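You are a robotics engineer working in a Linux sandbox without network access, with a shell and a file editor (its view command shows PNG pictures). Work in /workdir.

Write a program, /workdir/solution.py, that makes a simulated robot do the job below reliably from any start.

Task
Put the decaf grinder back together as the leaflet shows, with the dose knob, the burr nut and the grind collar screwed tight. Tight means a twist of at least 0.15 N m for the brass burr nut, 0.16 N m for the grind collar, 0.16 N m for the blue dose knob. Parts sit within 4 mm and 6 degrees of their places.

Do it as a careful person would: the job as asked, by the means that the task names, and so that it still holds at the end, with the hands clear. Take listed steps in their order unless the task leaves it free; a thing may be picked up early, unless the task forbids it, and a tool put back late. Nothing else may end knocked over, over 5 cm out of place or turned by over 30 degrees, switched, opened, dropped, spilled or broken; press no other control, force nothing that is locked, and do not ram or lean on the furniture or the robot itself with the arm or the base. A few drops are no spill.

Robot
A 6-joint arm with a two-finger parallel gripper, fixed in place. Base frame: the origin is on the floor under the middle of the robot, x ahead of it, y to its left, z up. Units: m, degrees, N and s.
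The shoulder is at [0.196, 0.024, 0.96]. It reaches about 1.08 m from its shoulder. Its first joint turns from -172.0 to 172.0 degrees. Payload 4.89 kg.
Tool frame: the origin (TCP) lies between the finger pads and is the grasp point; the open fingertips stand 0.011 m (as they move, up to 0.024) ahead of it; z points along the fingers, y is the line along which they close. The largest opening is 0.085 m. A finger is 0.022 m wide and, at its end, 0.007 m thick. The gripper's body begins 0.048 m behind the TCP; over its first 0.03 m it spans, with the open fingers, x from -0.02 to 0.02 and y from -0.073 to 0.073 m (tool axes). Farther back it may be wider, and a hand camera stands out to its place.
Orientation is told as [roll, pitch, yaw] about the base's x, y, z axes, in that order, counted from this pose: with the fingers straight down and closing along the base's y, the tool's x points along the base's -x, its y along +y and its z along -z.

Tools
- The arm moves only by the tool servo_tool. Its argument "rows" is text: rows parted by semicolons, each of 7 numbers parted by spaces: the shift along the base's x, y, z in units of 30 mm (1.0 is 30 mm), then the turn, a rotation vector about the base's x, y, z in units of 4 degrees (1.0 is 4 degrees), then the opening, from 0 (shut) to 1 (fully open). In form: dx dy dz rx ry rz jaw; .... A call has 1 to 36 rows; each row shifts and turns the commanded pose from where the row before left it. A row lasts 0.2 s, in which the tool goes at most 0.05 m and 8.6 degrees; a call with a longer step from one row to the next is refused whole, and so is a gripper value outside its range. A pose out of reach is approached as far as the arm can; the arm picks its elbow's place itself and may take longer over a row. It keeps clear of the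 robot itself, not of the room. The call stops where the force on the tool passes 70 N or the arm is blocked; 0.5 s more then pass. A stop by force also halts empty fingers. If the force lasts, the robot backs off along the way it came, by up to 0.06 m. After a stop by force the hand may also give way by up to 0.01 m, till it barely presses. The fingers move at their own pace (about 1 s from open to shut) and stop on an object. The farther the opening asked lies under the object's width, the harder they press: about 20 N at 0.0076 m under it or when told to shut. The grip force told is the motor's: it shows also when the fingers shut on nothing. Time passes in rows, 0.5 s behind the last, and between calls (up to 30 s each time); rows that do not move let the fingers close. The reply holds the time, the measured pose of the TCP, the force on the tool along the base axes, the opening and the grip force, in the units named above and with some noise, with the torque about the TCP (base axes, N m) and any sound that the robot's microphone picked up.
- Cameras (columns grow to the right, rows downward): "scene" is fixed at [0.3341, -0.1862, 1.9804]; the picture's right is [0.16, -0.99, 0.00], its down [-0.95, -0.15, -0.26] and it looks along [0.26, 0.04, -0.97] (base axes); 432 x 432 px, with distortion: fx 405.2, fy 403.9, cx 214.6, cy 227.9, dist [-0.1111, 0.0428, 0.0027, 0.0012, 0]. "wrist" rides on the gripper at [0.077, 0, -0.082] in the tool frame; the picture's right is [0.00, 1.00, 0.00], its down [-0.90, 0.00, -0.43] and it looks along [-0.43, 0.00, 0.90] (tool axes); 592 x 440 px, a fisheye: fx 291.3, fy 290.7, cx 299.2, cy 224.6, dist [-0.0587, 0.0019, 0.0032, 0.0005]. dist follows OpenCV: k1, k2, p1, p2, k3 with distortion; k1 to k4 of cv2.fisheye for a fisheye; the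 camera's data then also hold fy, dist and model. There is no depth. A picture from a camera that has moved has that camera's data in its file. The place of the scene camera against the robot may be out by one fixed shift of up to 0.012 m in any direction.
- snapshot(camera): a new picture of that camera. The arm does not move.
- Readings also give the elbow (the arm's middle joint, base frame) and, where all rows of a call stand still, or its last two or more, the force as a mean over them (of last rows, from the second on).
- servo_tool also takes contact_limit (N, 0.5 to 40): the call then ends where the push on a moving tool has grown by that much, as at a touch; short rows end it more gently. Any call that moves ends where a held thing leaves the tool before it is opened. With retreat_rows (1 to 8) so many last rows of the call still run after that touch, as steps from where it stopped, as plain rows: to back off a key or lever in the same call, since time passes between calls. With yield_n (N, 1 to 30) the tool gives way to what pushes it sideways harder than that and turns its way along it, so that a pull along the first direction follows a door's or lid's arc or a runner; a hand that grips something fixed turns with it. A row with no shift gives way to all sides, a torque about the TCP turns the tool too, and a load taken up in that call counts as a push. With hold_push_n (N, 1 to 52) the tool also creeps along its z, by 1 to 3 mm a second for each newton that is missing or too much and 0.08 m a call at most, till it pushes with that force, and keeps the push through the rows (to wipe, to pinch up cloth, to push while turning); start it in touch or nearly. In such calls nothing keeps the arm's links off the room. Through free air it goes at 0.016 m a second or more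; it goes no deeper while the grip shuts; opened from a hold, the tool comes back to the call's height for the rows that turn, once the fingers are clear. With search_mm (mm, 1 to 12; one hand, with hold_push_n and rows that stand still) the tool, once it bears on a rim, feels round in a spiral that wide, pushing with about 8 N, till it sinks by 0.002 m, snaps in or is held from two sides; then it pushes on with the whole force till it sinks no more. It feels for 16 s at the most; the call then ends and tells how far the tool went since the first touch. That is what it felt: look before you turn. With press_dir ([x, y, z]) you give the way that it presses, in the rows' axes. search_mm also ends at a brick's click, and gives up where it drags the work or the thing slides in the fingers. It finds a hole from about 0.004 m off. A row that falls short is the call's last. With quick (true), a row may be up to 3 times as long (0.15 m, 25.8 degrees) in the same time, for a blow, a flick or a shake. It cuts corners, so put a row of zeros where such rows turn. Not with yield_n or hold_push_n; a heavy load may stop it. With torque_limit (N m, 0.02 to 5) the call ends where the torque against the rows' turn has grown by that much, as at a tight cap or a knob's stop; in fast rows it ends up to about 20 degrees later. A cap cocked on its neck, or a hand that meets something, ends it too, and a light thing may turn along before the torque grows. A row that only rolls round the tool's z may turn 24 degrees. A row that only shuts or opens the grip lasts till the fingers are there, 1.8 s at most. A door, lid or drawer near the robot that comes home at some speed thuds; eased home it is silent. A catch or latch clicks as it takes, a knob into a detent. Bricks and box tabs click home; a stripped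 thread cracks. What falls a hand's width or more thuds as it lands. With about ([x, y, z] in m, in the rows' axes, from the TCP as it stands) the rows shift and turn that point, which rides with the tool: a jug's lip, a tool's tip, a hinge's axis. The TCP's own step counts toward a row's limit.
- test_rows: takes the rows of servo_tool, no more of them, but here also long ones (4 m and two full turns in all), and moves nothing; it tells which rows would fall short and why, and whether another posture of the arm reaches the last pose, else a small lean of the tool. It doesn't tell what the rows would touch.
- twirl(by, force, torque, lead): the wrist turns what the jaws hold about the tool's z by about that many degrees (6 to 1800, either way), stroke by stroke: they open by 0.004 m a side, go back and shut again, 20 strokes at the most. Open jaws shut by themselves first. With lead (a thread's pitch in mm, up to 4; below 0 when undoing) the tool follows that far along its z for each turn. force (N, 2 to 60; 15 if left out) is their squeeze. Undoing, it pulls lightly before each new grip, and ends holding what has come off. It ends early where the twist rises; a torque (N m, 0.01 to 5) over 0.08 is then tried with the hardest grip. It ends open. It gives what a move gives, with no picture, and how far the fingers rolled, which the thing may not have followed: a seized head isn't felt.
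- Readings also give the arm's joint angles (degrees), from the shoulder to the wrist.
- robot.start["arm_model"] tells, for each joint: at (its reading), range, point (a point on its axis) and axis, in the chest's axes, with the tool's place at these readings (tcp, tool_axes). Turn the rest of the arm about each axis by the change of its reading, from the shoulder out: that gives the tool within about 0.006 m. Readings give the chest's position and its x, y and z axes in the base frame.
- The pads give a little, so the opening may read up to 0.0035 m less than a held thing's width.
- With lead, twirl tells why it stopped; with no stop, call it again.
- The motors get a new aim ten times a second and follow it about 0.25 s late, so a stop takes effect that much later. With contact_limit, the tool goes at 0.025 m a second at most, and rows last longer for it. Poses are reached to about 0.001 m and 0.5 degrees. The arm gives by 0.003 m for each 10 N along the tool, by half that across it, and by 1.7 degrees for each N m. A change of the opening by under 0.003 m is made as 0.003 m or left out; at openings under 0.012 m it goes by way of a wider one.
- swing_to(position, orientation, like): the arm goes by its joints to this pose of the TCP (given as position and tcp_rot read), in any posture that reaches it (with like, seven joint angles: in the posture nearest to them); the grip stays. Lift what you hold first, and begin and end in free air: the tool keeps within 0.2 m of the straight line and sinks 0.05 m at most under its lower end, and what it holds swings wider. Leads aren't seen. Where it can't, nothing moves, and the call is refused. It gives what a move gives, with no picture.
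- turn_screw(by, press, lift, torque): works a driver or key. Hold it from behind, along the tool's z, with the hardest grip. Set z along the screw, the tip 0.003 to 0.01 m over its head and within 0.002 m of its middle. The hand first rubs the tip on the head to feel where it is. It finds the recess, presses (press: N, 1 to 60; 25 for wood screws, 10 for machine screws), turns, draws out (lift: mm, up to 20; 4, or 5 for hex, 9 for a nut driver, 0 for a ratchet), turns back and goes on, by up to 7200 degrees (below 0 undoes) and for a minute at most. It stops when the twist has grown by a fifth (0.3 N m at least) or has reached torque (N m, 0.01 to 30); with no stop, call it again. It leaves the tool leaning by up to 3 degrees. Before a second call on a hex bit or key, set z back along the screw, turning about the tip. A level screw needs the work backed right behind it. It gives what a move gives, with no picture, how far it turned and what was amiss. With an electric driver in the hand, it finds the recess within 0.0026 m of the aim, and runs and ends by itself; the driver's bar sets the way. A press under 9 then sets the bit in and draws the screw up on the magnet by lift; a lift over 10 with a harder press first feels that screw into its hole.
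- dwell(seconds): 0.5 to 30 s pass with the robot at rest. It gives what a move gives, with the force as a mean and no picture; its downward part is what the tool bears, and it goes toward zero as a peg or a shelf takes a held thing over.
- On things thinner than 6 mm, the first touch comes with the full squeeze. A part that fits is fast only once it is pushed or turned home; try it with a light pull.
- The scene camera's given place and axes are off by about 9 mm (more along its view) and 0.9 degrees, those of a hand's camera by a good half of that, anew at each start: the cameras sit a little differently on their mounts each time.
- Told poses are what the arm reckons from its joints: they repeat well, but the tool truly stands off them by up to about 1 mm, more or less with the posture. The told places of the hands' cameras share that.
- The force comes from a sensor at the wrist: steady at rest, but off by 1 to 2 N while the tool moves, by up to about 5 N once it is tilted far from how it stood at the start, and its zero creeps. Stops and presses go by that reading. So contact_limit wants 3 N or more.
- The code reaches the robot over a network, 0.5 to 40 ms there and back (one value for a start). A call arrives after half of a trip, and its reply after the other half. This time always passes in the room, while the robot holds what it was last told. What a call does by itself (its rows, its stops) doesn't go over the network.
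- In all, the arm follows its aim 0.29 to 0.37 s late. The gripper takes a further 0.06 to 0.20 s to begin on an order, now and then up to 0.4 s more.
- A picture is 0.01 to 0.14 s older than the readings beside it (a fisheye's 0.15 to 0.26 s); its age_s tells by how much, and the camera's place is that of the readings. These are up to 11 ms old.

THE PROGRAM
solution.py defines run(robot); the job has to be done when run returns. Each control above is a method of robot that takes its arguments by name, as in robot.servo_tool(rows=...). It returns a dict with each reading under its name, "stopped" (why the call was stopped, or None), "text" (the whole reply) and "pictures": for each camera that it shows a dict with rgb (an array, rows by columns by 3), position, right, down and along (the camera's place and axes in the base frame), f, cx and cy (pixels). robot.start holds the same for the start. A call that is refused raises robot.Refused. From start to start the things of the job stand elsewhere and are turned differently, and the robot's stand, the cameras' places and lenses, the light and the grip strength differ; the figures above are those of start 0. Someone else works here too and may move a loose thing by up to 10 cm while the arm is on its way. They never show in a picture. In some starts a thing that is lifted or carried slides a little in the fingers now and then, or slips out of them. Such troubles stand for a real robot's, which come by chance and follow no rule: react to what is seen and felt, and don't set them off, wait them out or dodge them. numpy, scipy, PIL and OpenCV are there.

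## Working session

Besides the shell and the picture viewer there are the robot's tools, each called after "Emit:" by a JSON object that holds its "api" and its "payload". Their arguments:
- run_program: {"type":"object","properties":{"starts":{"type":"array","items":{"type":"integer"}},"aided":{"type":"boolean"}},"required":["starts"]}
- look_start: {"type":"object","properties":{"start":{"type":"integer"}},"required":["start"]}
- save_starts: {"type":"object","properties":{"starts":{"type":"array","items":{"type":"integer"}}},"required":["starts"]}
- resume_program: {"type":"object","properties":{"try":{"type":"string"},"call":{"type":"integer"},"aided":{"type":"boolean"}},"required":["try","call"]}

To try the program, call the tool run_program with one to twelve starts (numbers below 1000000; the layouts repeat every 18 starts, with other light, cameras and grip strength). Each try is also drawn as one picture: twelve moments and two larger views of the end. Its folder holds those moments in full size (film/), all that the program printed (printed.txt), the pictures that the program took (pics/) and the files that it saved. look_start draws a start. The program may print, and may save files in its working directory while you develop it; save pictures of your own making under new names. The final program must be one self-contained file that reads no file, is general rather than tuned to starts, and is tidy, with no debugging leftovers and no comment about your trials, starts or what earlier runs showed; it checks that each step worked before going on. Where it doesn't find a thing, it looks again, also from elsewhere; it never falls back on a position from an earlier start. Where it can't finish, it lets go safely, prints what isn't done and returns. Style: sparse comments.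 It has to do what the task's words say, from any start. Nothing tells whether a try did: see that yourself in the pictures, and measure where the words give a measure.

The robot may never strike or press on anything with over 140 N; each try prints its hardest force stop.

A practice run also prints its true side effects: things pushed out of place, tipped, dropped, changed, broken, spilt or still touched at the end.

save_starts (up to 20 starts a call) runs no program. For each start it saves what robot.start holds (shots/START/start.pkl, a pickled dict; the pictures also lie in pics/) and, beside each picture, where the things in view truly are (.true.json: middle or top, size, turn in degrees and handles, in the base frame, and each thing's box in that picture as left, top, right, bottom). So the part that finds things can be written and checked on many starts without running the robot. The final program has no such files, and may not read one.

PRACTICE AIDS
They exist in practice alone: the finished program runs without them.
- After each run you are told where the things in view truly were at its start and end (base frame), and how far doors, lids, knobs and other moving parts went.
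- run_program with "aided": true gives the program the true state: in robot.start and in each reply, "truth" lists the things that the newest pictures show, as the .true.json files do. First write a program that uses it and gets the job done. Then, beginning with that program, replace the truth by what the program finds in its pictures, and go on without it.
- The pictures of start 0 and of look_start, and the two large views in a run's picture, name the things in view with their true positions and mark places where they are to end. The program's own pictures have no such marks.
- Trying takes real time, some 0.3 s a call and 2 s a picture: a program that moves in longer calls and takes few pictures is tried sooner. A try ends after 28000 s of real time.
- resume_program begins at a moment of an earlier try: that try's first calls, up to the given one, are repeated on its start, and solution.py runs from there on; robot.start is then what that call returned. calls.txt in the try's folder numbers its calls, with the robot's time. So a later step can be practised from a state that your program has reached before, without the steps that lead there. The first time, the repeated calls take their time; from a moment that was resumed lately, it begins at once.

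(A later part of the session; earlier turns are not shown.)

```bash
cd /workdir && cat src/70_work.py
```

```text
TABLE_GUESS = 0.74
CARRY_STEP = 0.024
OVERVIEW = np.array([(-0.17, 0.13), (-0.17, 0.38), (0.05, 0.38), (0.05, 0.13),
                     (0.05, -0.13), (0.05, -0.38), (-0.17, -0.38), (-0.17, -0.13)])
SHIFTS = ((0, 0), (-0.04, 0.04))


def plainly_seen(thing):
    return thing.score > (0.66 if thing.kind == 'spring' else 0.38 if thing.perched else 0.3)


class Seeker:
    """Takes the hand around and finds things with its camera."""

    def __init__(self, robot):
        self.hand = Hand(robot)
        self.scene = self.planner = self.load = None
        self.grip_gap, self.last_seen = 0.0, {}

    def note(self, *words, **values):
        pass

    def look(self):
        view = self.hand.look()
        view.find_white(self.scene.tabletop)
        return view

    @property
    def gripping(self):
        return bool(self.load) and self.hand.gap > self.grip_gap - 2.5 * MM

    def check_grip(self):
        if self.load and not self.gripping:
            raise Trouble('it slipped out of the fingers')

    def travel(self, goal):
        route = self.planner.route(self.hand.pose, goal, self.hand.span, self.load)
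        stopped = self.hand.move(*route, step=CARRY_STEP if self.load else 0.048)
        self.check_grip()
        if stopped or norm(self.hand.pose.p - goal.p) > 8 * MM:
            raise Trouble('the hand did not get where it was sent')

    def look_from(self, pose):
        self.travel(pose)
        return self.look()

    def register(self):
        """Finds the grinder, and with it the camera's error on its mount; returns the pictures taken."""
        for y, yaw in ((-0.12, 0), (-0.4, -30), (0.15, 10), (-0.25, 20)):
            self.hand.move(Pose((0.62, y, 1.2), tool_axes(yaw)))
            views = [self.hand.look()]
            grinder = find_grinder(views[0], TABLE_GUESS)
            if grinder is None:
                continue
            for x, z, turn, lean in ((-60, 300, 90, 0), (-60, 300, 0, 0), (-60, 300, -90, 0), (-130, 260, 0, 20)):
                self.hand.move(within_reach(grinder * Pose(vec(x, 0, z) * MM, tool_axes(turn, lean))))
                views.append(self.hand.look())
            grinder, mount, share = calibrate(views, grinder)
            if share > 0.5:
                self.hand.mount, self.scene = mount, Scene(grinder)
                self.planner = Planner(self.scene)
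                for view in views:
                    view.camera = view.told * mount
                    view.find_white(self.scene.tabletop)
                return views[1:]
        raise GiveUp('the grinder was not found')

    def views_over(self, spots, height):
        """Pictures from above some spots, given in the grinder's frame."""
        views, gap = [], self.hand.span
        for x, y in spots:
            poses = (self.scene.frame * Pose((x, y, z), tool_axes(0)) for z in np.arange(height, 0.5, 0.04))
            pose = next((k for k in map(within_reach, poses) if self.planner.clear([k], gap, None, 20 * MM)), None)
            if pose:
                views.append(self.look_from(pose))
        return views

    def views_around(self, p):
        return self.views_over(self.scene.frame.inv()(p)[:2] + [(-0.03, -0.09), (0.11, 0), (-0.03, 0.09)], 0.22)

    def views_of(self, thing, count):
        return [self.look_from(pose) for pose in self.planner.vantages(thing, self.hand.span, count)]

    def survey(self, names):
        views = self.register()
        for shift in SHIFTS:
            if any(name not in self.scene.things for name in names):
                views += self.views_over(OVERVIEW + shift, 0.28)
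                self.scene.find(names, views)

    def sight(self, name, views):
        """The thing as some pictures show it near its known pose; its score is no better than the newest allows."""
        thing = self.scene.things[name]
        for view in views:
            self.scene.unmask(view, name)
        found = self.scene.examine(thing, views if thing.perched or thing.kind == 'spring' else views[-1:], TRUST)
        newest = self.scene.rate(found, views[-1])
        self.note('sight', name, score=found.score, newest=newest, pose=found.pose, old=thing.pose, up=found.perched)
        found.pose, found.score = found.like(thing.pose), min(found.score, 1.5 * newest)
        return found

    def candidates(self, name, everywhere):
        """One likely find for a thing after another: where it was, around there, and all over the table."""
        scene, views = self.scene, []
        if name in scene.things:
            self.last_seen[name] = scene.things[name].centre
            yield scene.things.pop(name)
        near = self.last_seen.get(name, self.hand.pose.p)
        for shift in (None, *SHIFTS) if everywhere else (None,):
            views += self.views_over(OVERVIEW + shift, 0.28) if shift else self.views_around(near)
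            for _ in range(3):
                thing = scene.find_lost(name, views, TABLE if shift else scene.patch_around(near))
                self.note('search', name, found=thing and (thing.score, thing.pose.p, thing.pose.tilt, thing.perched))
                if thing is None:
                    break
                thing.perched = True
                yield thing
                scene.phantoms.append(thing)

    def locate(self, name, everywhere=True):
        """Looks closely at the places where a thing may be, until one shows it; returns those pictures, or None.

        If no place on the whole table shows it plainly, the best of them will do.
        """
        things, faint = self.scene.things, []
        for thing in self.candidates(name, everywhere):
            things[name] = thing
            views = self.views_of(thing, 3 if thing.perched or thing.kind == 'spring' else 1)
            things[name] = self.sight(name, views)
            if plainly_seen(things[name]):
                return views
            faint.append(things.pop(name))
        self.scene.phantoms.clear()
        best = max(faint, key=lambda thing: thing.score, default=None)
        if everywhere and best and best.score > (0.4 if best.kind == 'spring' else 0.2):
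            things[name] = best
            return self.views_of(best, 1)
        return None

    def has_strayed(self, name, view):
        """Whether a picture shows the place of a thing without it."""
        thing = self.scene.things[name]
        self.scene.unmask(view, name)
        if view.shows(thinned(thing.corners, 100)).mean() < 0.7 or unit(view.camera.p - thing.centre)[2] < 0.7:
            return False
        score = self.scene.examine(thing, [view], TRUST).score
        self.note('stray', name, score=score)
        return score < 0.2

    def inspect(self, name):
        """Finds a thing, and those of its neighbours that have been moved; returns close pictures of it."""
        things = self.scene.things
        views = self.locate(name)
        if views is None:
            raise GiveUp(f'the {name} was not found')
        strays = [other for other in self.scene.neighbours(name, 0.18) if self.has_strayed(other, views[-1])]
        for other in strays:
            old = things[other]
            self.locate(other, everywhere=False)
            things.setdefault(other, old)
        return views


class Worker(Seeker):
    """Picks loose things up and sets them down."""

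    @property
    def held(self):
        """Where the load is."""
        return self.hand.pose * self.load.pose

    def holding_at(self, pose):
        """The tool's pose that puts the load at a pose."""
        return pose * self.load.pose.inv()

    def approach(self, grip, views):
        """Brings the open fingers over a thing and takes a last look; returns the tool's pose for the grip."""
        hand, name, hold = self.hand, grip.load.name, grip.load.hold
        thing = self.scene.things[name]
        thing.pose = planned = grip.tool * grip.load.pose
        rise = thing.corners[:, 2].max() + 18 * MM - grip.tool(vec(0, 0, tip_reach(hold.width)))[2]
        distance = rise / -grip.tool.axis[2]
        hand.jaw = grip.opening / FULL_GAP
        found = self.sight(name, [*views, self.look_from(within_reach(backed(grip.tool, distance)))])
        if found.score < 0.4 * thing.score:
            self.planner.fumbled.append(grip)
            raise Trouble('it is not where it was')
        self.scene.things[name] = found
        if norm(found.pose(hold.anchor) - planned(hold.anchor)) > 6 * MM or found.pose.axis @ planned.axis < 0.96:
            raise Trouble('it does not lie as it did')
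        tool = found.pose * grip.load.pose.inv()
        hand.settle(backed(tool, distance), vec(0, 0, 0.02), tolerance=0.7 * MM)
        return tool

    def pick(self, grip, views):
        hand, name, hold = self.hand, grip.load.name, grip.load.hold
        tool = self.approach(grip, views)
        if hand.shift(tool.axis * ((tool.p - hand.pose.p) @ tool.axis), step=5 * MM, rest=1, contact_limit=5):
            if norm(hand.pose.p - tool.p) > 4 * MM:
                self.fumble(grip, 'the fingers met something on their way')
            hand.shift(-1 * MM * tool.axis)
        hand.set_gap(0)
        if not hold.least < hand.gap < hold.most:
            hand.set_gap(max(grip.opening, hand.gap + 10 * MM))
            self.fumble(grip, 'the fingers missed it')
        view = self.look()
        self.scene.unmask(view, name)
        thing, across = self.scene.things.pop(name), tool.R[:, 1]
        pose = thing.pose.moved(across * ((view.tool.p - tool.p) @ across))
        if thing.kind != 'spring':
            pose = refine(thing.shape, pose, [view], (4, 3, 2, 1.5))
        self.note('gripped', name, pose=pose, tool=view.tool)
        self.load, self.grip_gap = Load(name, view.tool.inv() * pose, hold), hand.gap

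    def fumble(self, grip, why):
        """Notes a failed grip; after a few in one place, the thing is not believed to be there."""
        self.planner.fumbled.append(grip)
        if sum(norm(other.tool.p - grip.tool.p) < 0.03 for other in self.planner.fumbled) % 3 == 0:
            self.disbelieve(grip.load.name)
        raise Trouble(why)

    def disbelieve(self, name):
        self.scene.phantoms.append(self.scene.things.pop(name))
        self.last_seen[name] = self.scene.phantoms[-1].centre

    def check_load(self):
        """Looks whether the load has slid in the fingers."""
        load = self.load
        if load.kind != 'spring':
            view = self.look()
            pivot = view.tool(vec(0, 0, tip_reach(self.grip_gap) - 7 * MM))
            pose = sag(load.shape, view.tool * load.pose, view, pivot, view.tool.R[:, 1], load.kind in PERIODS)
            self.note('hover', load.kind, pose=pose, old=view.tool * load.pose)
            load.pose = view.tool.inv() * pose

    def align(self, pose, tolerance):
        self.check_grip()
        self.hand.settle(self.holding_at(pose), self.load.pose.p, tolerance)
        self.check_grip()

    def lower(self, goal):
        """Lowers the load until it touches, at most to a little under a pose."""
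        self.hand.shift((goal.p[2] - self.held.p[2] - 5 * MM) * UP, step=5 * MM, contact_limit=4)
        self.check_grip()

    def set_down(self, path):
        self.travel(self.holding_at(path[0]))
        self.check_load()
        self.align(path[0], 1 * MM)
        self.lower(path[-1])
        self.release(lifted(path[-1], self.scene.table - Thing(self.load.kind, path[-1]).bottom), loose=True)

    def put_aside(self):
        """Sets the load down on a free spot."""
        for paths in self.planner.detours(self.load.name, Thing(self.load.kind, self.held)):
            path = self.planner.best_path(self.load, self.hand.pose, paths, math.inf, {})[1]
            if path:
                return self.set_down(path)
        raise GiveUp(f'there is no room to put the {self.load.name} down')

    def move_aside(self, name, views):
        """Takes a thing to a free spot; false if it cannot be gripped."""
        choice = self.planner.plan_detour(name, self.hand.pose)
        if choice:
            self.pick(choice[0], views)
            self.set_down(choice[1])
        return bool(choice)

    def release(self, pose, loose):
        load, self.load = self.load, None
        self.scene.things[load.name] = Thing(load.kind, pose, loose)
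        self.withdraw(load.hold.free)

    def withdraw(self, gap):
        self.hand.set_gap(gap)
        self.hand.move(within_reach(backed(self.hand.pose, 0.05)), step=0.02)
```

```bash
cd /workdir && cat src/10_base.py src/50_arm.py src/55_hand.py src/58_grip.py
```

```text
"""Assembles the decaf grinder as its leaflet shows, guided by the hand camera and by touch."""
import collections
import contextlib
import functools
import itertools
import math

import cv2
import numpy as np
from scipy import ndimage, sparse
from scipy.sparse.csgraph import dijkstra
from scipy.spatial.transform import Rotation

MM = 0.001
UP = np.array([0.0, 0.0, 1.0])
FINGERS_DOWN = np.diag([-1.0, 1.0, -1.0])
LENS = np.array([0.077, 0.0, -0.082])
FULL_GAP = 0.085


class Trouble(Exception):
    """A step went wrong in a way that a new attempt may mend."""


class GiveUp(Exception):
    """The job cannot be carried on."""


def vec(x, y, z=0.0):
    return np.array([x, y, z], float)


def norm(v):
    return float(np.linalg.norm(v))


def unit(v):
    return np.asarray(v, float) / max(norm(v), 1e-12)


def wrap(angle, period=360.0):
    return (angle + period / 2) % period - period / 2


def heading(v):
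    return math.degrees(math.atan2(v[1], v[0]))


def toward(yaw):
    return vec(math.cos(math.radians(yaw)), math.sin(math.radians(yaw)))


def spin(axis, degrees):
    return cv2.Rodrigues(np.asarray(axis, float) * math.radians(degrees))[0]


def angle_between(a, b):
    return math.degrees(math.acos(np.clip(unit(a) @ unit(b), -1, 1)))


def tool_axes(yaw, lean=0.0):
    """Fingers down, the camera looking toward yaw; lean tips the fingers that way too."""
    return spin(UP, yaw) @ spin((0, 1, 0), -lean) @ FINGERS_DOWN


def thinned(items, count):
    return items[np.linspace(0, len(items) - 1, min(count, len(items))).astype(int)]


def tip_reach(gap):
    """How far the fingertips stand ahead of the TCP."""
    return float(np.interp(gap / MM, (0, 12, 25, 42, 59, 72, 85), (24.2, 24.4, 24.1, 22.3, 19.2, 15.7, 11.1))) * MM


class Pose:
    def __init__(self, p=(0, 0, 0), R=np.eye(3)):
        self.p, self.R = np.array(p, float), R

    def __call__(self, points):
        return np.asarray(points, float) @ self.R.T + self.p

    def __mul__(self, other):
        return Pose(self(other.p), self.R @ other.R)

    def inv(self):
        return Pose(-self.p @ self.R, self.R.T)

    def moved(self, shift):
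        return Pose(self.p + shift, self.R)

    def turned(self, R, about):
        return Pose(R @ (self.p - about) + about, R @ self.R)

    @property
    def yaw(self):
        return heading(self.R[:, 0])

    @property
    def axis(self):
        return self.R[:, 2]

    @property
    def tilt(self):
        return angle_between(self.axis, UP)
SHOULDER = vec(0.06, 0, 0.96)
TWIST_RANGE = 168


class Posture:
    """How the arm stands, elbow up, for a pose of the tool."""
    UPPER, FORE = 0.425, 0.392

    def __init__(self, tool):
        self.wrist, self.axis = tool.p - 0.242 * tool.axis, tool.axis
        out = (self.wrist - SHOULDER) * (1, 1, 0)
        self.bearing = heading(out) - math.degrees(math.asin(0.134 / max(norm(out), 0.134)))
        self.ahead, self.side = toward(self.bearing), toward(self.bearing + 90)
        back = unit(np.cross(self.side, tool.axis))
        self.knuckle = self.wrist + 0.1 * back
        self.span = math.hypot((self.knuckle - SHOULDER) @ self.ahead, self.knuckle[2] - SHOULDER[2])
        self.twist = math.degrees(math.atan2(np.cross(tool.R[:, 0], back) @ tool.axis, back @ tool.R[:, 0]))
        self.in_reach = 0.15 < self.span < self.UPPER + self.FORE - 0.008
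        self.sound = self.in_reach and abs(self.twist) < TWIST_RANGE and abs(self.side @ tool.axis) < 0.9

    def balls(self):
        """Centres and radii of balls that cover the forearm and the wrist."""
        end = self.knuckle - 0.127 * self.side
        cosine = (self.UPPER ** 2 + self.span ** 2 - self.FORE ** 2) / (2 * self.UPPER * self.span)
        rise = math.asin((end[2] - SHOULDER[2]) / self.span) + math.acos(np.clip(cosine, -1, 1))
        elbow = SHOULDER + self.UPPER * (math.cos(rise) * self.ahead + math.sin(rise) * UP)
        centres = [*np.linspace(elbow, end, 8), (end + self.knuckle) / 2, self.knuckle, self.wrist,
                   self.wrist + 0.06 * self.axis]
        return np.array(centres), np.array([48] * 7 + [60, 50, 62, 60, 46]) * MM


def within_reach(pose):
    """The pose, drawn toward the shoulder until the arm reaches it."""
    for _ in range(100):
        posture = Posture(pose)
        if posture.in_reach:
            break
        pose = pose.moved(posture.ahead * math.copysign(5 * MM, 0.5 - posture.span))
    return pose


def split_turn(R):
    """A tool orientation as the rotation vector that tips it and the yaw before that."""
    tip = unit(np.cross(-UP, R[:, 2])) * math.radians(angle_between(-UP, R[:, 2]))
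    return tip, heading((cv2.Rodrigues(-tip)[0] @ R @ FINGERS_DOWN)[:, 0])


def blend(a, b):
    """The degrees of turn from pose a to b within the wrist's range, and the tool's axes at any share of it."""
    tips, yaws = [], []
    for pose in (a, b):
        (tip, yaw), posture = split_turn(pose.R), Posture(pose)
        tips.append(tip)
        yaws.append(posture.bearing + posture.twist + wrap(yaw - posture.bearing - posture.twist))
    swing = math.degrees(norm(tips[1] - tips[0])) + abs(yaws[1] - yaws[0])
    return swing, lambda t: (cv2.Rodrigues(tips[0] + t * (tips[1] - tips[0]))[0]
                             @ tool_axes(yaws[0] + t * (yaws[1] - yaws[0])))


def between(a, b, step=0.048, turn=8.0):
    """Poses that lead straight from a to b."""
    swing, axes = blend(a, b)
    n = max(1, math.ceil(norm(b.p - a.p) / step), math.ceil(swing / turn))
    return [Pose(a.p + t * (b.p - a.p), axes(t)) for t in np.arange(1, n + 1) / n]


def backed(tool, distance):
    return tool.moved(-distance * tool.axis)


def lifted(pose, height):
    return pose.moved(height * UP)
STILL = np.zeros(6)


def row(shift=(0, 0, 0), turn=(0, 0, 0)):
    return np.r_[np.asarray(shift) / 0.03, np.asarray(turn) / 4]


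class Hand:
    """Moves the tool and takes its pictures."""

    def __init__(self, robot):
        self.robot, self.reading = robot, robot.start
        self.jaw, self.mount = 1.0, Pose()
        self.from_camera = told_camera(robot.start['pictures']['wrist']).inv() * self.pose

    @property
    def pose(self):
        R = Rotation.from_euler('xyz', self.reading['tcp_rot'], degrees=True).as_matrix()
        return Pose(self.reading['position'], R @ FINGERS_DOWN)

    @property
    def gap(self):
        return self.reading['finger_gap']

    @property
    def span(self):
        """The widest that the fingers stand or are about to."""
        return max(self.gap, self.jaw * FULL_GAP)

    def look(self):
        picture = self.robot.snapshot(camera='wrist')['pictures']['wrist']
        return View(picture, told_camera(picture) * self.from_camera, self.gap, self.mount)

    def send(self, rows, **options):
        """Runs the rows; returns why they stopped, if they did."""
        for i in range(0, len(rows), 36):
            text = '; '.join(' '.join(f'{v:.5f}' for v in (*r, self.jaw)) for r in rows[i:i + 36])
            self.reading = self.robot.servo_tool(rows=text, **options)
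            if self.reading['stopped']:
                break
        return self.reading['stopped']

    def move(self, *poses, step=0.048, rest=3):
        rows, last = [], self.pose
        for pose in poses:
            if rows and angle_between(rows[-1][:3], pose.p - last.p) > 60:
                rows.append(STILL)
            for now in between(last, pose, step):
                rows.append(row(now.p - last.p, Rotation.from_matrix(now.R @ last.R.T).as_rotvec(degrees=True)))
                last = now
        return self.send(rows + [STILL] * rest)

    def shift(self, by, step=0.02, rest=0, **options):
        n = max(1, math.ceil(norm(by) / step))
        return self.send([row(by / n)] * n + [STILL] * rest, **options)

    def settle(self, pose, point, tolerance=0.35 * MM):
        """Brings the tool to a pose despite the joints' friction; point, in the tool frame, matters most."""
        for _ in range(5):
            miss = pose(point) - self.pose(point)
            turn = Rotation.from_matrix(pose.R @ self.pose.R.T).magnitude()
            there = norm(miss[:2]) < tolerance and abs(miss[2]) < 1.5 * MM and turn < math.radians(0.5)
            if there or norm(self.reading['ft_force'][:2]) > 8 or self.move(pose, step=0.01, rest=1):
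                break

    def set_gap(self, gap):
        self.jaw = float(np.clip(gap / FULL_GAP, 0, 1))
        return self.send([STILL])

    def twirl(self, **options):
        """Turns what is between the fingers; returns how far they rolled and why they stopped, if they did."""
        self.reading = self.robot.twirl(**options)
        self.jaw = self.gap / FULL_GAP
        return self.reading.get('fingers rolled', 0.0), self.reading['stopped'] or ''
class Hold:
    """Where a part is gripped, in mm: a point between the pads, the height that the fingertips come down to, the width,
    and the radius of the wall for a pinch of the wall. A rough hold only serves to move a part elsewhere."""

    def __init__(self, anchor, tips, width, wall=0.0, rough=False):
        self.anchor, self.depth = vec(*anchor) * MM, (anchor[2] - tips) * MM
        self.width, self.wall, self.rough = width * MM, wall * MM, rough
        self.free = self.width + 8 * MM
        self.least = 0.4 * self.width if rough else max(self.width - 4 * MM, self.width / 2)
        self.most = self.width + (7 if wall else 4) * MM


HOLDS = {
    'pan': Hold((-57, 0, 16), 9, 22),
    'star': Hold((0, 0, 20), 14.5, 22),
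    'sweeper': Hold((0, 0, 10), 5, 22),
    'knob': Hold((0, 0, 7), 3, 25),
    'ring': Hold((0, 0, 52), 42, 3, wall=45.5),
    'doser lid': Hold((0, 0, 21), 13.5, 20),
    'burr': Hold((0, 0, 20), 14.5, 22),
    'nut': Hold((0, 0, 7), 3, 20),
    'spring': Hold((0, 0, 8), 4, 11),
    'carrier': Hold((0, 0, 44), 33, 41),
    'collar': Hold((0, 0, 50), 41.5, 54),
    'pin': Hold((0, 0, 37), 30, 14),
    'hopper': Hold((0, 0, 90), 80, 3, wall=53.3),
    'guard': Hold((0, 0, 50), 40, 12),
    'hopper lid': Hold((0, 0, 21), 13.5, 20),
}
# The heights on their axes about which parts that have fallen over can be gripped from any side.
ROUGH_HOLDS = {'sweeper': 8, 'knob': 6, 'nut': 6, 'spring': 8, 'pin': 34, 'hopper': 20, 'guard': 10}
PAD_HALF = 11 * MM
LEANS = (0, 15, -15, 22, 30, -30, 45, -45, -52, 60, -60)
OFFSETS = ((0, 0), (5, 0), (-5, 0), (0, 5), (8, 0), (-8, 0))


class Load(Thing):
    """A thing in the fingers; its pose is in the tool frame."""

    def __init__(self, name, pose, hold):
        super().__init__(kind_of(name), pose)
        self.name, self.hold = name, hold


class Grip:
    """A way to take a thing: the tool's pose, the load that it makes, and how wide the fingers open for it."""

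    def __init__(self, tool, load, opening, cost):
        self.tool, self.load, self.opening, self.cost = tool, load, opening, cost
        self.strain = None

    def resembles(self, other):
        cosines = abs((self.tool.R * other.tool.R).sum(0))
        return norm(self.tool.p - other.tool.p) < 20 * MM and cosines.min() > 0.93


def closing_lines(thing):
    """The thing's hold, with each direction along which the fingers may close on it and the pose to go by."""
    for twin in [thing] + [thing.reversed()] * (thing.kind in REVERSIBLE and thing.pose.tilt > 30):
        pose = twin.pose
        level = pose.R[:, 1] if thing.kind == 'pan' or pose.tilt < 1 else unit(np.cross(UP, pose.axis))
        for roll in range(0, 360, 180 if thing.kind == 'pan' else 15):
            across, y = (spin(pose.axis, angle) @ level for angle in (roll, wrap(roll, 180)))
            if thing.kind not in PERIODS:
                pose = Pose(pose.p, np.c_[np.cross(y, pose.axis), y, pose.axis])
            if abs(across[2]) < 0.6:
                yield HOLDS[thing.kind], across, pose


def rough_lines(thing):
    """Like closing_lines, for holds as wide as a fallen thing is in each level direction."""
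    if thing.kind in ROUGH_HOLDS and thing.pose.tilt > 20:
        height = ROUGH_HOLDS[thing.kind]
        around = thing.pose(thing.shape.skin) - thing.pose(height * MM * UP)
        for yaw in range(0, 360, 15):
            x, y, z = (around @ spin(UP, yaw)).T
            ends = y[(abs(x) < PAD_HALF) & (z < 20 * MM)]
            if abs(ends.min() + ends.max()) < 6 * MM and np.ptp(ends) < 65 * MM:
                yield Hold((0, 0, height), height - 4, np.ptp(ends) / MM, rough=True), toward(yaw + 90), thing.pose


def grips(name, thing, lines, leans=LEANS, offsets=OFFSETS):
    """The grips on a thing where it rests, along some closing lines."""
    floor, deeper = thing.bottom + 1.5 * MM, 6 * MM * (abs(thing.pose.tilt - 90) < 20)
    for (hold, across, pose), lean in itertools.product(lines, leans):
        down = unit(across * across[2] - UP)
        ahead, sign, tip = np.cross(down, across), math.copysign(1, lean), tip_reach(hold.width)
        R = spin(across, -lean) @ np.c_[-ahead, across, down]
        slant = 90 if hold.rough else angle_between(R[:, 2], -pose.axis)
        cost = (abs(lean) + slant * (3 if hold.wall else 1)) / 8 + 15 * abs(across[2]) + 25 * hold.rough
        contact = np.linspace(-1, 1, 11)[:, None] * (hold.depth + 1 * MM) * pose.axis
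        for side, (slide, rise) in itertools.product((-1, 1) if hold.wall else (0,), offsets):
            anchor = pose(hold.anchor) + side * hold.wall * across
            room = (anchor[2] - floor - abs(across[2]) * (hold.width / 2 + 14 * MM)) / -down[2]
            depth = min(hold.depth + deeper, room) - rise * MM
            corner = anchor + depth * down + ahead * (slide * MM - sign * PAD_HALF * math.cos(math.radians(2 * lean)))
            tool = Pose(corner - R @ vec(sign * PAD_HALF, 0, tip), R)
            x, _, z = ((anchor + contact - tool.p) @ R).T
            if depth > 1.5 * MM and np.mean((abs(x) < PAD_HALF) & (z < tip)) > 0.4:
                load = Load(name, tool.inv() * pose, hold)
                for play, extra in ((14, 0), (7, 4)):
                    yield Grip(tool, load, hold.width + play * MM, cost + extra + (abs(slide) + rise) * 0.8)
```

```bash
cd /workdir && cat src/60_plan.py src/25_parts.py
```

```text
CELL = 0.01
GRID = np.stack(np.meshgrid(np.arange(-0.32, 0.42, CELL), np.arange(-0.62, 0.62, CELL)), -1)
# Where a thing may lie from the camera, ahead and aside for each unit of depth; each with a cost.
SIGHTS = ((0.1, 0, 0), (0.47, 0, 1.2), (0.45, 0.45, 1), (0.45, -0.45, 1), (0, 0.6, 1.5), (0, -0.6, 1.5))


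def cheapest_walk(cost, a, b):
    """The rows and columns of the cheapest walk over a grid from cell a to cell b."""
    cells = np.arange(cost.size).reshape(cost.shape)
    steps = ((cells[:-1], cells[1:], 1), (cells[:, :-1], cells[:, 1:], 1),
             (cells[:-1, :-1], cells[1:, 1:], 1.41), (cells[1:, :-1], cells[:-1, 1:], 1.41))
    i, j, length = np.hstack([[p.ravel(), q.ravel(), np.full(p.size, k)] for p, q, k in steps])
    i, j = i.astype(int), j.astype(int)
    graph = sparse.csr_matrix((length * (cost.flat[i] + cost.flat[j]), (i, j)), shape=(cost.size,) * 2)
    onward = dijkstra(graph, directed=False, indices=cells[b], return_predecessors=True)[1]
    walk = [cells[a]]
    while walk[-1] != cells[b]:
        walk.append(onward[walk[-1]])
    return np.unravel_index(walk, cost.shape)


def turning(a, b):
    """A cost for rolling the wrist from one posture to another."""
    return abs(b.twist - a.twist) / 60 + (b.twist / 120) ** 2 if b.sound else math.inf


class Planner:
    """Chooses grips and routes that keep the arm, the hand and its load clear of the things around."""

    def __init__(self, scene):
        self.scene, self.fumbled = scene, []

    def gaps(self, tool, gap, skip=(), load=None):
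        """The distance from each thing nearby, and from the table."""
        points, radii = hand_balls(round(gap / MM))
        centres, sizes = Posture(tool).balls()
        carried = np.zeros((0, 3)) if load is None else load.pose(thinned(load.shape.skin, 400))
        P = np.vstack([tool(points), centres, tool(carried)])
        r = np.r_[radii, sizes, np.zeros(len(carried))]
        return self.scene.distances(P, r, skip), (P[:, 2] - r).min() - self.scene.table

    def clear(self, poses, gap, load, margin, skip=()):
        """Whether the straight ways between the poses keep a margin from all things."""
        tools = poses[:1] + [tool for a, b in zip(poses, poses[1:]) for tool in between(a, b, step=0.02, turn=12)]
        return all(min(self.gaps(tool, gap, skip, load)[0].values(), default=1) > margin for tool in tools)

    def strain(self, tools, gaps, least, skip):
        """A cost for the tightness of some poses; infinite if one can't be taken."""
        worst = collections.defaultdict(lambda: 1.0)
        if not all(Posture(tool).sound for tool in tools):
            return math.inf
        for tool, gap in zip(tools, gaps):
            distances, height = self.gaps(tool, gap, skip)
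            for name, distance in distances.items():
                worst[name] = min(worst[name], distance)
            if height < 0.8 * MM or any(d < least for name, d in distances.items() if name != 'leaflet'):
                return math.inf
        leaflet = max(0.0, -worst.pop('leaflet', 0.0)) / MM
        return leaflet / 4 + sum(max(0.0, 12 - distance / MM) ** 2 for distance in worst.values()) / 15

    def picking(self, grip):
        """The cost of bringing the fingers around a thing and closing them."""
        load, width = grip.load, grip.load.hold.width
        for gap, back, least in ((grip.opening, 0, 0.8), (grip.opening, 0.02, 0.8), (load.hold.most, 0, 0)):
            points, radii = hand_balls(round(gap / MM))
            if (load.distance(points + (0, 0, tip_reach(width) - tip_reach(gap) - back)) - radii).min() < least * MM:
                return math.inf
        tools = [backed(grip.tool, d) for d in (0, 0, 0.02, 0.045)]
        tools += [within_reach(backed(grip.tool, 0.1)), within_reach(lifted(grip.tool, 0.03))]
        return self.strain(tools, [grip.opening, width] + [grip.opening] * 3 + [width], 2 * MM, [load.name])

    def placing(self, tools, load):
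        """The cost of taking the load through the tool poses, and of letting go at the last."""
        hold, leave = load.hold, [backed(tools[-1], d) for d in (0, 0.02, 0.05)]
        cost = self.strain(leave + tools[::-1], [hold.free] * 3 + [hold.width] * len(tools), 0.8 * MM, [load.name])
        if cost < math.inf and len(tools) > 2 and not self.clear(tools[:-1], hold.width, load, 2.5 * MM, [load.name]):
            return math.inf
        return cost

    def best_path(self, load, tool, paths, bound, known):
        """The cost and the path, out of some with their costs, that suit a load best; no path if none is under bound.

        known keeps the costs that were worked out before.
        """
        best, start, holder = (bound, None), Posture(tool), load.pose.inv()
        for cost, path in paths:
            end = path[-1] * holder
            if cost < best[0] and end.axis[2] < -0.3 and abs(end.R[2, 1]) < 0.6:
                cost += turning(start, Posture(end)) + angle_between(end.axis, -UP) / 9
                if cost < best[0]:
                    key = tuple(np.round(np.r_[load.hold.width, path[0].p, end.p, end.R.ravel() / 20] / MM))
                    if key not in known:
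                        known[key] = self.placing([pose * holder for pose in path], load)
                    if cost + known[key] < best[0]:
                        best = (cost + known[key], path)
        return best

    def ranked(self, options, start):
        """Those of some grips that the arm can take, the likeliest first."""
        options, posture = list(options), Posture(start)
        for grip in options:
            grip.cost += turning(posture, Posture(grip.tool)) + 15 * sum(map(grip.resembles, self.fumbled))
        return sorted((grip for grip in options if grip.cost < math.inf), key=lambda grip: grip.cost)

    def choose(self, options, paths):
        """The best of some grips, with the path to put the thing down by; or None."""
        best, tried, known = (math.inf, None), 0, {}
        for grip in options:
            if grip.cost >= best[0] or tried > 600:
                break
            if grip.strain is None:
                grip.strain = self.picking(grip)
            cost = grip.cost + grip.strain
            if cost < best[0]:
                tried += 20 if best[1] else 1
                extra, path = self.best_path(grip.load, grip.tool, paths, best[0] - cost, known)
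                if path:
                    best = (cost + extra, (grip, path))
        return best[1]

    def free_spots(self, name, thing):
        """A few spots on the table with room around them, not far from a thing."""
        ring = np.array([toward(a) for a in range(0, 360, 30)] + [vec(0, 0)]) * thing.shape.radius * 0.8 + 5 * MM * UP
        ranked, spots = [], []
        for p in self.scene.tabletop:
            x, y, _ = self.scene.frame.inv()(p)
            if 0.42 < norm((p - SHOULDER)[:2]) < 0.8 and x > -0.24 + thing.shape.radius and abs(y) < 0.5:
                distances = self.scene.distances(p + ring, np.zeros(len(ring)), [name], 0.12)
                room = min(min(distances.values(), default=1), 0.06)
                if room > 10 * MM:
                    ranked.append((norm(p - thing.centre) - 10 * room - 4 * distances.get('grinder', 0.12), p))
        for _, p in sorted(ranked, key=lambda pair: pair[0]):
            if len(spots) < 3 and all(norm(p - other) > 0.08 for other in spots):
                spots.append(p)
        return spots

    def awkwardness(self, name, thing):
        """How hard it would be to take a thing that was put down so, and to go on with it."""
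        if thing.kind != 'pan' and thing.pose.tilt < 1:
            return 0.0
        lines = [line for line in closing_lines(thing) if abs(line[1][2]) < 0.1]
        steep = [k for k in grips(name, thing, lines, (22, -30, -52), OFFSETS[:3]) if k.load.pose.axis[2] < -0.75]
        options = self.ranked(steep, Pose(thing.centre, tool_axes(heading(thing.centre - SHOULDER))))
        return next(filter(math.isfinite, (grip.cost + self.picking(grip) for grip in options)), math.inf)

    def detours(self, name, thing):
        """Lists of paths to free spots where a part can be taken anew: upright, or else on its side."""
        spots = self.free_spots(name, thing)
        for tilt in [0] * (thing.kind != 'pin') + list(TILTS.get(thing.kind, ())):
            rest = resting(thing.shape, spin((0, 1, 0), tilt))
            for spot in spots:
                goals = [Pose(spot, spin(UP, yaw)) * rest for yaw in range(0, 360, 15)]
                costs = [self.awkwardness(name, Thing(thing.kind, goal)) for goal in goals]
                yield [(cost + drop, [lifted(goal, 0.025), lifted(goal, drop * MM)])
                       for drop in (0, 3, 6) for cost, goal in zip(costs, goals)]

    def plan_fitting(self, name, paths, start, square):
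        """A grip on a thing with one of the paths, or None; a square grip lies along the thing's axis."""
        thing = self.scene.things[name]
        if (thing.pose.tilt if square else thing.askew) > 3:
            return None
        ways = ((0,), OFFSETS[:1]) if square else (LEANS, OFFSETS)
        return self.choose(self.ranked(grips(name, thing, closing_lines(thing), *ways), start), paths)

    def plan_detour(self, name, start):
        """A grip on a thing with a path to a free spot, or None."""
        thing = self.scene.things[name]
        options = self.ranked(grips(name, thing, [*closing_lines(thing), *rough_lines(thing)]), start)
        return next(filter(None, (self.choose(options, paths) for paths in self.detours(name, thing))), None)

    def vantages(self, thing, gap, count):
        """Poses, clear of everything, from which the camera sees a thing well and from different sides."""
        low = 0.075 if thing.kind == 'spring' else 0.15
        above = vec(*thing.centre[:2], max(self.scene.table + low, thing.corners[:, 2].max() + low * 2 / 3))
        bearing, ways, chosen = Posture(Pose(above, FINGERS_DOWN)).bearing, [], []
        for rise, turn, (ahead, aside, cost) in itertools.product(np.arange(0, 0.3, 0.04), range(-90, 91, 45), SIGHTS):
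            R, depth = tool_axes(bearing + turn), above[2] + rise - LENS[2] - thing.centre[2]
            tool = within_reach(Pose(above + R @ vec(depth * ahead - LENS[0], depth * aside) + rise * UP, R))
            ways.append((cost + rise / 0.04 + abs(turn) / 50, tool))

        @functools.cache
        def hindrance(tool):
            return 8 * self.scene.hidden(thing, tool(LENS)) if self.clear([tool], gap, None, 20 * MM) else math.inf

        for _ in range(count):
            best = (math.inf, None)
            for cost, tool in sorted(ways, key=lambda way: way[0]):
                angles = [angle_between(tool(LENS) - thing.centre, k(LENS) - thing.centre) for k in chosen]
                cost += sum(max(0.0, 28 - angle) / 5 for angle in angles)
                if cost < best[0] and cost + hindrance(tool) < best[0]:
                    best = (cost + hindrance(tool), tool)
            if best[1] is None:
                raise Trouble(f'the {thing.kind} cannot be looked at')
            chosen.append(best[1])
        return chosen[::-1]

    def way_out(self, tool, gap, load):
        """The nearest pose, back along the fingers or to one side, from which the hand can rise straight up."""
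        poses = [backed(tool, back) for back in (0, 0.03, 0.06, 0.1)]
        if load:
            poses += [lifted(tool, 0.01).moved(d * toward(a)) for d in (0.04, 0.08, 0.12) for a in range(0, 360, 30)]
        for margin, pose in itertools.product((1.5 * MM, -3 * MM), map(within_reach, poses)):
            way = [lifted(tool, 4 * MM)] * bool(load) + [lifted(pose, 4 * MM), within_reach(lifted(pose, 0.15))]
            if self.clear(way, gap, load, margin, ['leaflet', *SUPPORTS]):
                return pose
        return tool

    def route(self, start, goal, gap, load):
        """Waypoints from the start to the goal."""
        if not load and self.clear([start, goal], gap, load, 8 * MM):
            return [goal]
        a, b = self.way_out(start, gap, load), self.way_out(goal, gap, load)
        hanging = max(k.p[2] - self.gaps(k, gap, load=load)[1] for k in (a, b))
        ways = [(7 * MM, self.low_way(a, b, gap, load))] if load else []
        ways += [(18 * MM, [within_reach(lifted(k, max(0.0, z - k.p[2]))) for k in (a, b)])
                 for z in hanging + np.arange(0.12, 0.5, 0.02)]
        for margin, way in ways:
            if self.clear(way, gap, load, margin, ['wall']) and self.clear(way, gap, load, 1 * MM):
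                poses = [start, a, *way, b, goal]
                return [k for last, k in zip(poses, poses[1:-1]) if norm(k.p - last.p) > 2 * MM] + [goal]
        raise Trouble('there is no clear way for the hand')

    def headroom(self, tools, gap, load):
        """For each cell of the grid, how high the load's centre has to be for the hand and the load to pass."""
        relief = np.zeros(GRID.shape[:2], np.float32)
        for thing in self.scene.things.values():
            for solid in thing.shape.solids if thing.kind != 'wall' else ():
                P = self.scene.frame.inv()(thing.pose(solid.hull))
                cells = cv2.convexHull(np.int32(np.round((P[:, :2] - GRID[0, 0]) / CELL)))
                relief = np.maximum(relief, cv2.fillConvexPoly(0 * relief, cells, float(P[:, 2].max())))
        points, radii = hand_balls(round(gap / MM))
        balls = []
        for tool in tools:
            wrist, sizes = (k[-3:] for k in Posture(tool).balls())
            P = np.vstack([tool(points), wrist, tool(load.corners)]) - tool(load.centre)
            r = np.r_[radii, sizes, np.zeros(len(load.corners))]
            balls.append([np.hypot(P[:, 0], P[:, 1]) + r, r - P[:, 2]])
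        reach, depth = np.hstack(balls)
        needs = [cv2.dilate(relief, cv2.getStructuringElement(cv2.MORPH_ELLIPSE, (2 * k + 7,) * 2))
                 + depth[reach >= k * CELL].max() for k in range(int(reach.max() / CELL) + 1)]
        return np.max(needs, axis=0) + 14 * MM

    def low_way(self, a, b, gap, load):
        """Waypoints that keep a load as near the bare table as the things on it allow, so that it cannot fall far."""
        frame, axes = self.scene.frame, blend(a, b)[1]
        need = self.headroom([a] + between(a, b, step=1, turn=25), gap, load)
        ends = [frame.inv()(tool(load.centre)) for tool in (a, b)]
        brink = ramp(np.minimum(GRID - TABLE[:, 0], TABLE[:, 1] - GRID).min(2), 0.12, 0.0)
        cost = (1 + (need - need.min()) / 0.015) * (1 + 12 * brink)
        cells = [np.unravel_index(np.linalg.norm(GRID - p[:2], axis=2).argmin(), need.shape) for p in ends]
        walk = cheapest_walk(cost, *cells)
        P = np.c_[GRID[walk], ndimage.grey_closing(ndimage.maximum_filter1d(need[walk], 5), 9)]
        share = np.cumsum(1 / cost[walk]) / np.sum(1 / cost[walk])
        stops = [(vec(*p[:2], max(p[2], P[k, 2])), t) for p, k, t in zip(ends, (0, -1), (0, 1))]
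        stops[1:1] = zip(P[2:-2:2], share[2:-2:2])
        return [within_reach(Pose(frame(p) - axes(t) @ load.centre, axes(t))) for p, t in stops]
def lid_shape(r, tone):
    return Shape(Round(0, 5.3, r - 6), Round(5.3, 8, r, tone=tone), Round(8, 10.5, r, top=10.2, tone=tone),
                 Round(10.5, 28.3, 10.2, tone='dark'), step=2)


SHAPES = {
    'grinder': GRINDER,
    'leaflet': LEAFLET_ROOM,
    'wall': WALL,
    'pan': Shape(Block((-47.5, 47.5), (-44.5, 44.5), (3, 14.5), tone='dark'), Block((-43, 43), (-40, 40), (0, 3)),
                 Block((-66, -47.5), (-10.5, 10.5), (3, 26), tone='dark')),
    'star': Shape(Round(0, 26, 10.9, bore=4), *[Block((9, 38), (-1.3, 1.3), (0, 12), a) for a in range(0, 360, 60)],
                  step=1.5),
    'sweeper': Shape(Round(0, 15.4, 10.9, bore=4.1, tone='green'),
                     *[Block((9, 36.2), (-4.3, 4.3), (0, 2.6), a, tone='green') for a in (90, 270)], step=1.5),
    'knob': Shape(Round(0, 12.5, 11.9, bore=4, tone='blue'), step=1),
    'ring': Shape(Round(0, 62, 46.8, bore=44.2), clear=True),
    'doser lid': lid_shape(49, None),
    'burr': Shape(Round(0, 11.6, 31.8), Round(11.6, 25.5, 10.9, bore=4, tone='brass'), step=1.5),
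    'nut': Shape(Round(0, 12.5, 9.8, bore=4, tone='brass'), step=1),
    'spring': Shape(Round(0, 16, 5.6, tone='coil'), step=1),
    'carrier': Shape(Round(0, 25, 31.3, bore=14.8), Round(25, 53.7, 20.3, bore=14.8),
                     *[Round(20, 25, 7.7, bore=3.4, at=p[:2] / MM) for p in POSTS],
                     *[Block((30, 39), (-5.4, 5.4), (20, 25), heading(p)) for p in POSTS], step=1.5),
    'collar': Shape(Round(0, 38, 58.7, bore=21.2, tone='dark'), Round(38, 57.8, 26.9, bore=21.2, tone='dark')),
    'pin': Shape(Round(0, 22.5, 2.9), Round(22.5, 44.5, 6.6, tone='red'), step=1),
    'hopper': Shape(Round(0, 12.5, 12.8, bore=10, tone='amber'), Round(12.5, 33.5, 22.4, bore=10, tone='amber'),
                    Round(33.5, 70.3, 22.4, top=54.7, wall=2.8, tone='amber'),
                    Round(70.3, 99.8, 54.7, wall=2.8, tone='amber')),
    'guard': Shape(Round(0, 18.8, 19.3, tone='dark'), Round(18.8, 29, 19.3, top=5.6, tone='dark'),
                   Round(29, 59.8, 5.6, tone='dark'), step=1.5),
    'hopper lid': lid_shape(56.7, 'dark'),
    'board': Shape(Block((-85, 85), (-30, 30), (0, 8), tone='wood'), Round(8, 22, 10, at=(60, 0), tone='wood'),
                   *[Round(8, 16, 1.7, at=(x, 0)) for x in (-60, -20, 20)], step=3),
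    'stand': Shape(Round(0, 5, 45, tone='wood'), Round(5, 13, 19, bore=14, tone='wood'), step=3),
}

# The turn, in degrees, after which a thing looks the same again; the other things are round.
PERIODS = {'pan': 360, 'star': 60, 'sweeper': 180, 'carrier': 120, 'board': 360}
REVERSIBLE = ('knob', 'nut', 'ring', 'spring')
# The tilts, about its y, at which a thing can lie on its side.
TILTS = {'hopper': (60.5,), 'spring': (90,), 'pin': (90,), 'knob': (90,), 'nut': (90,), 'ring': (90,),
         'sweeper': (90,), 'guard': (90, 108.5)}
```

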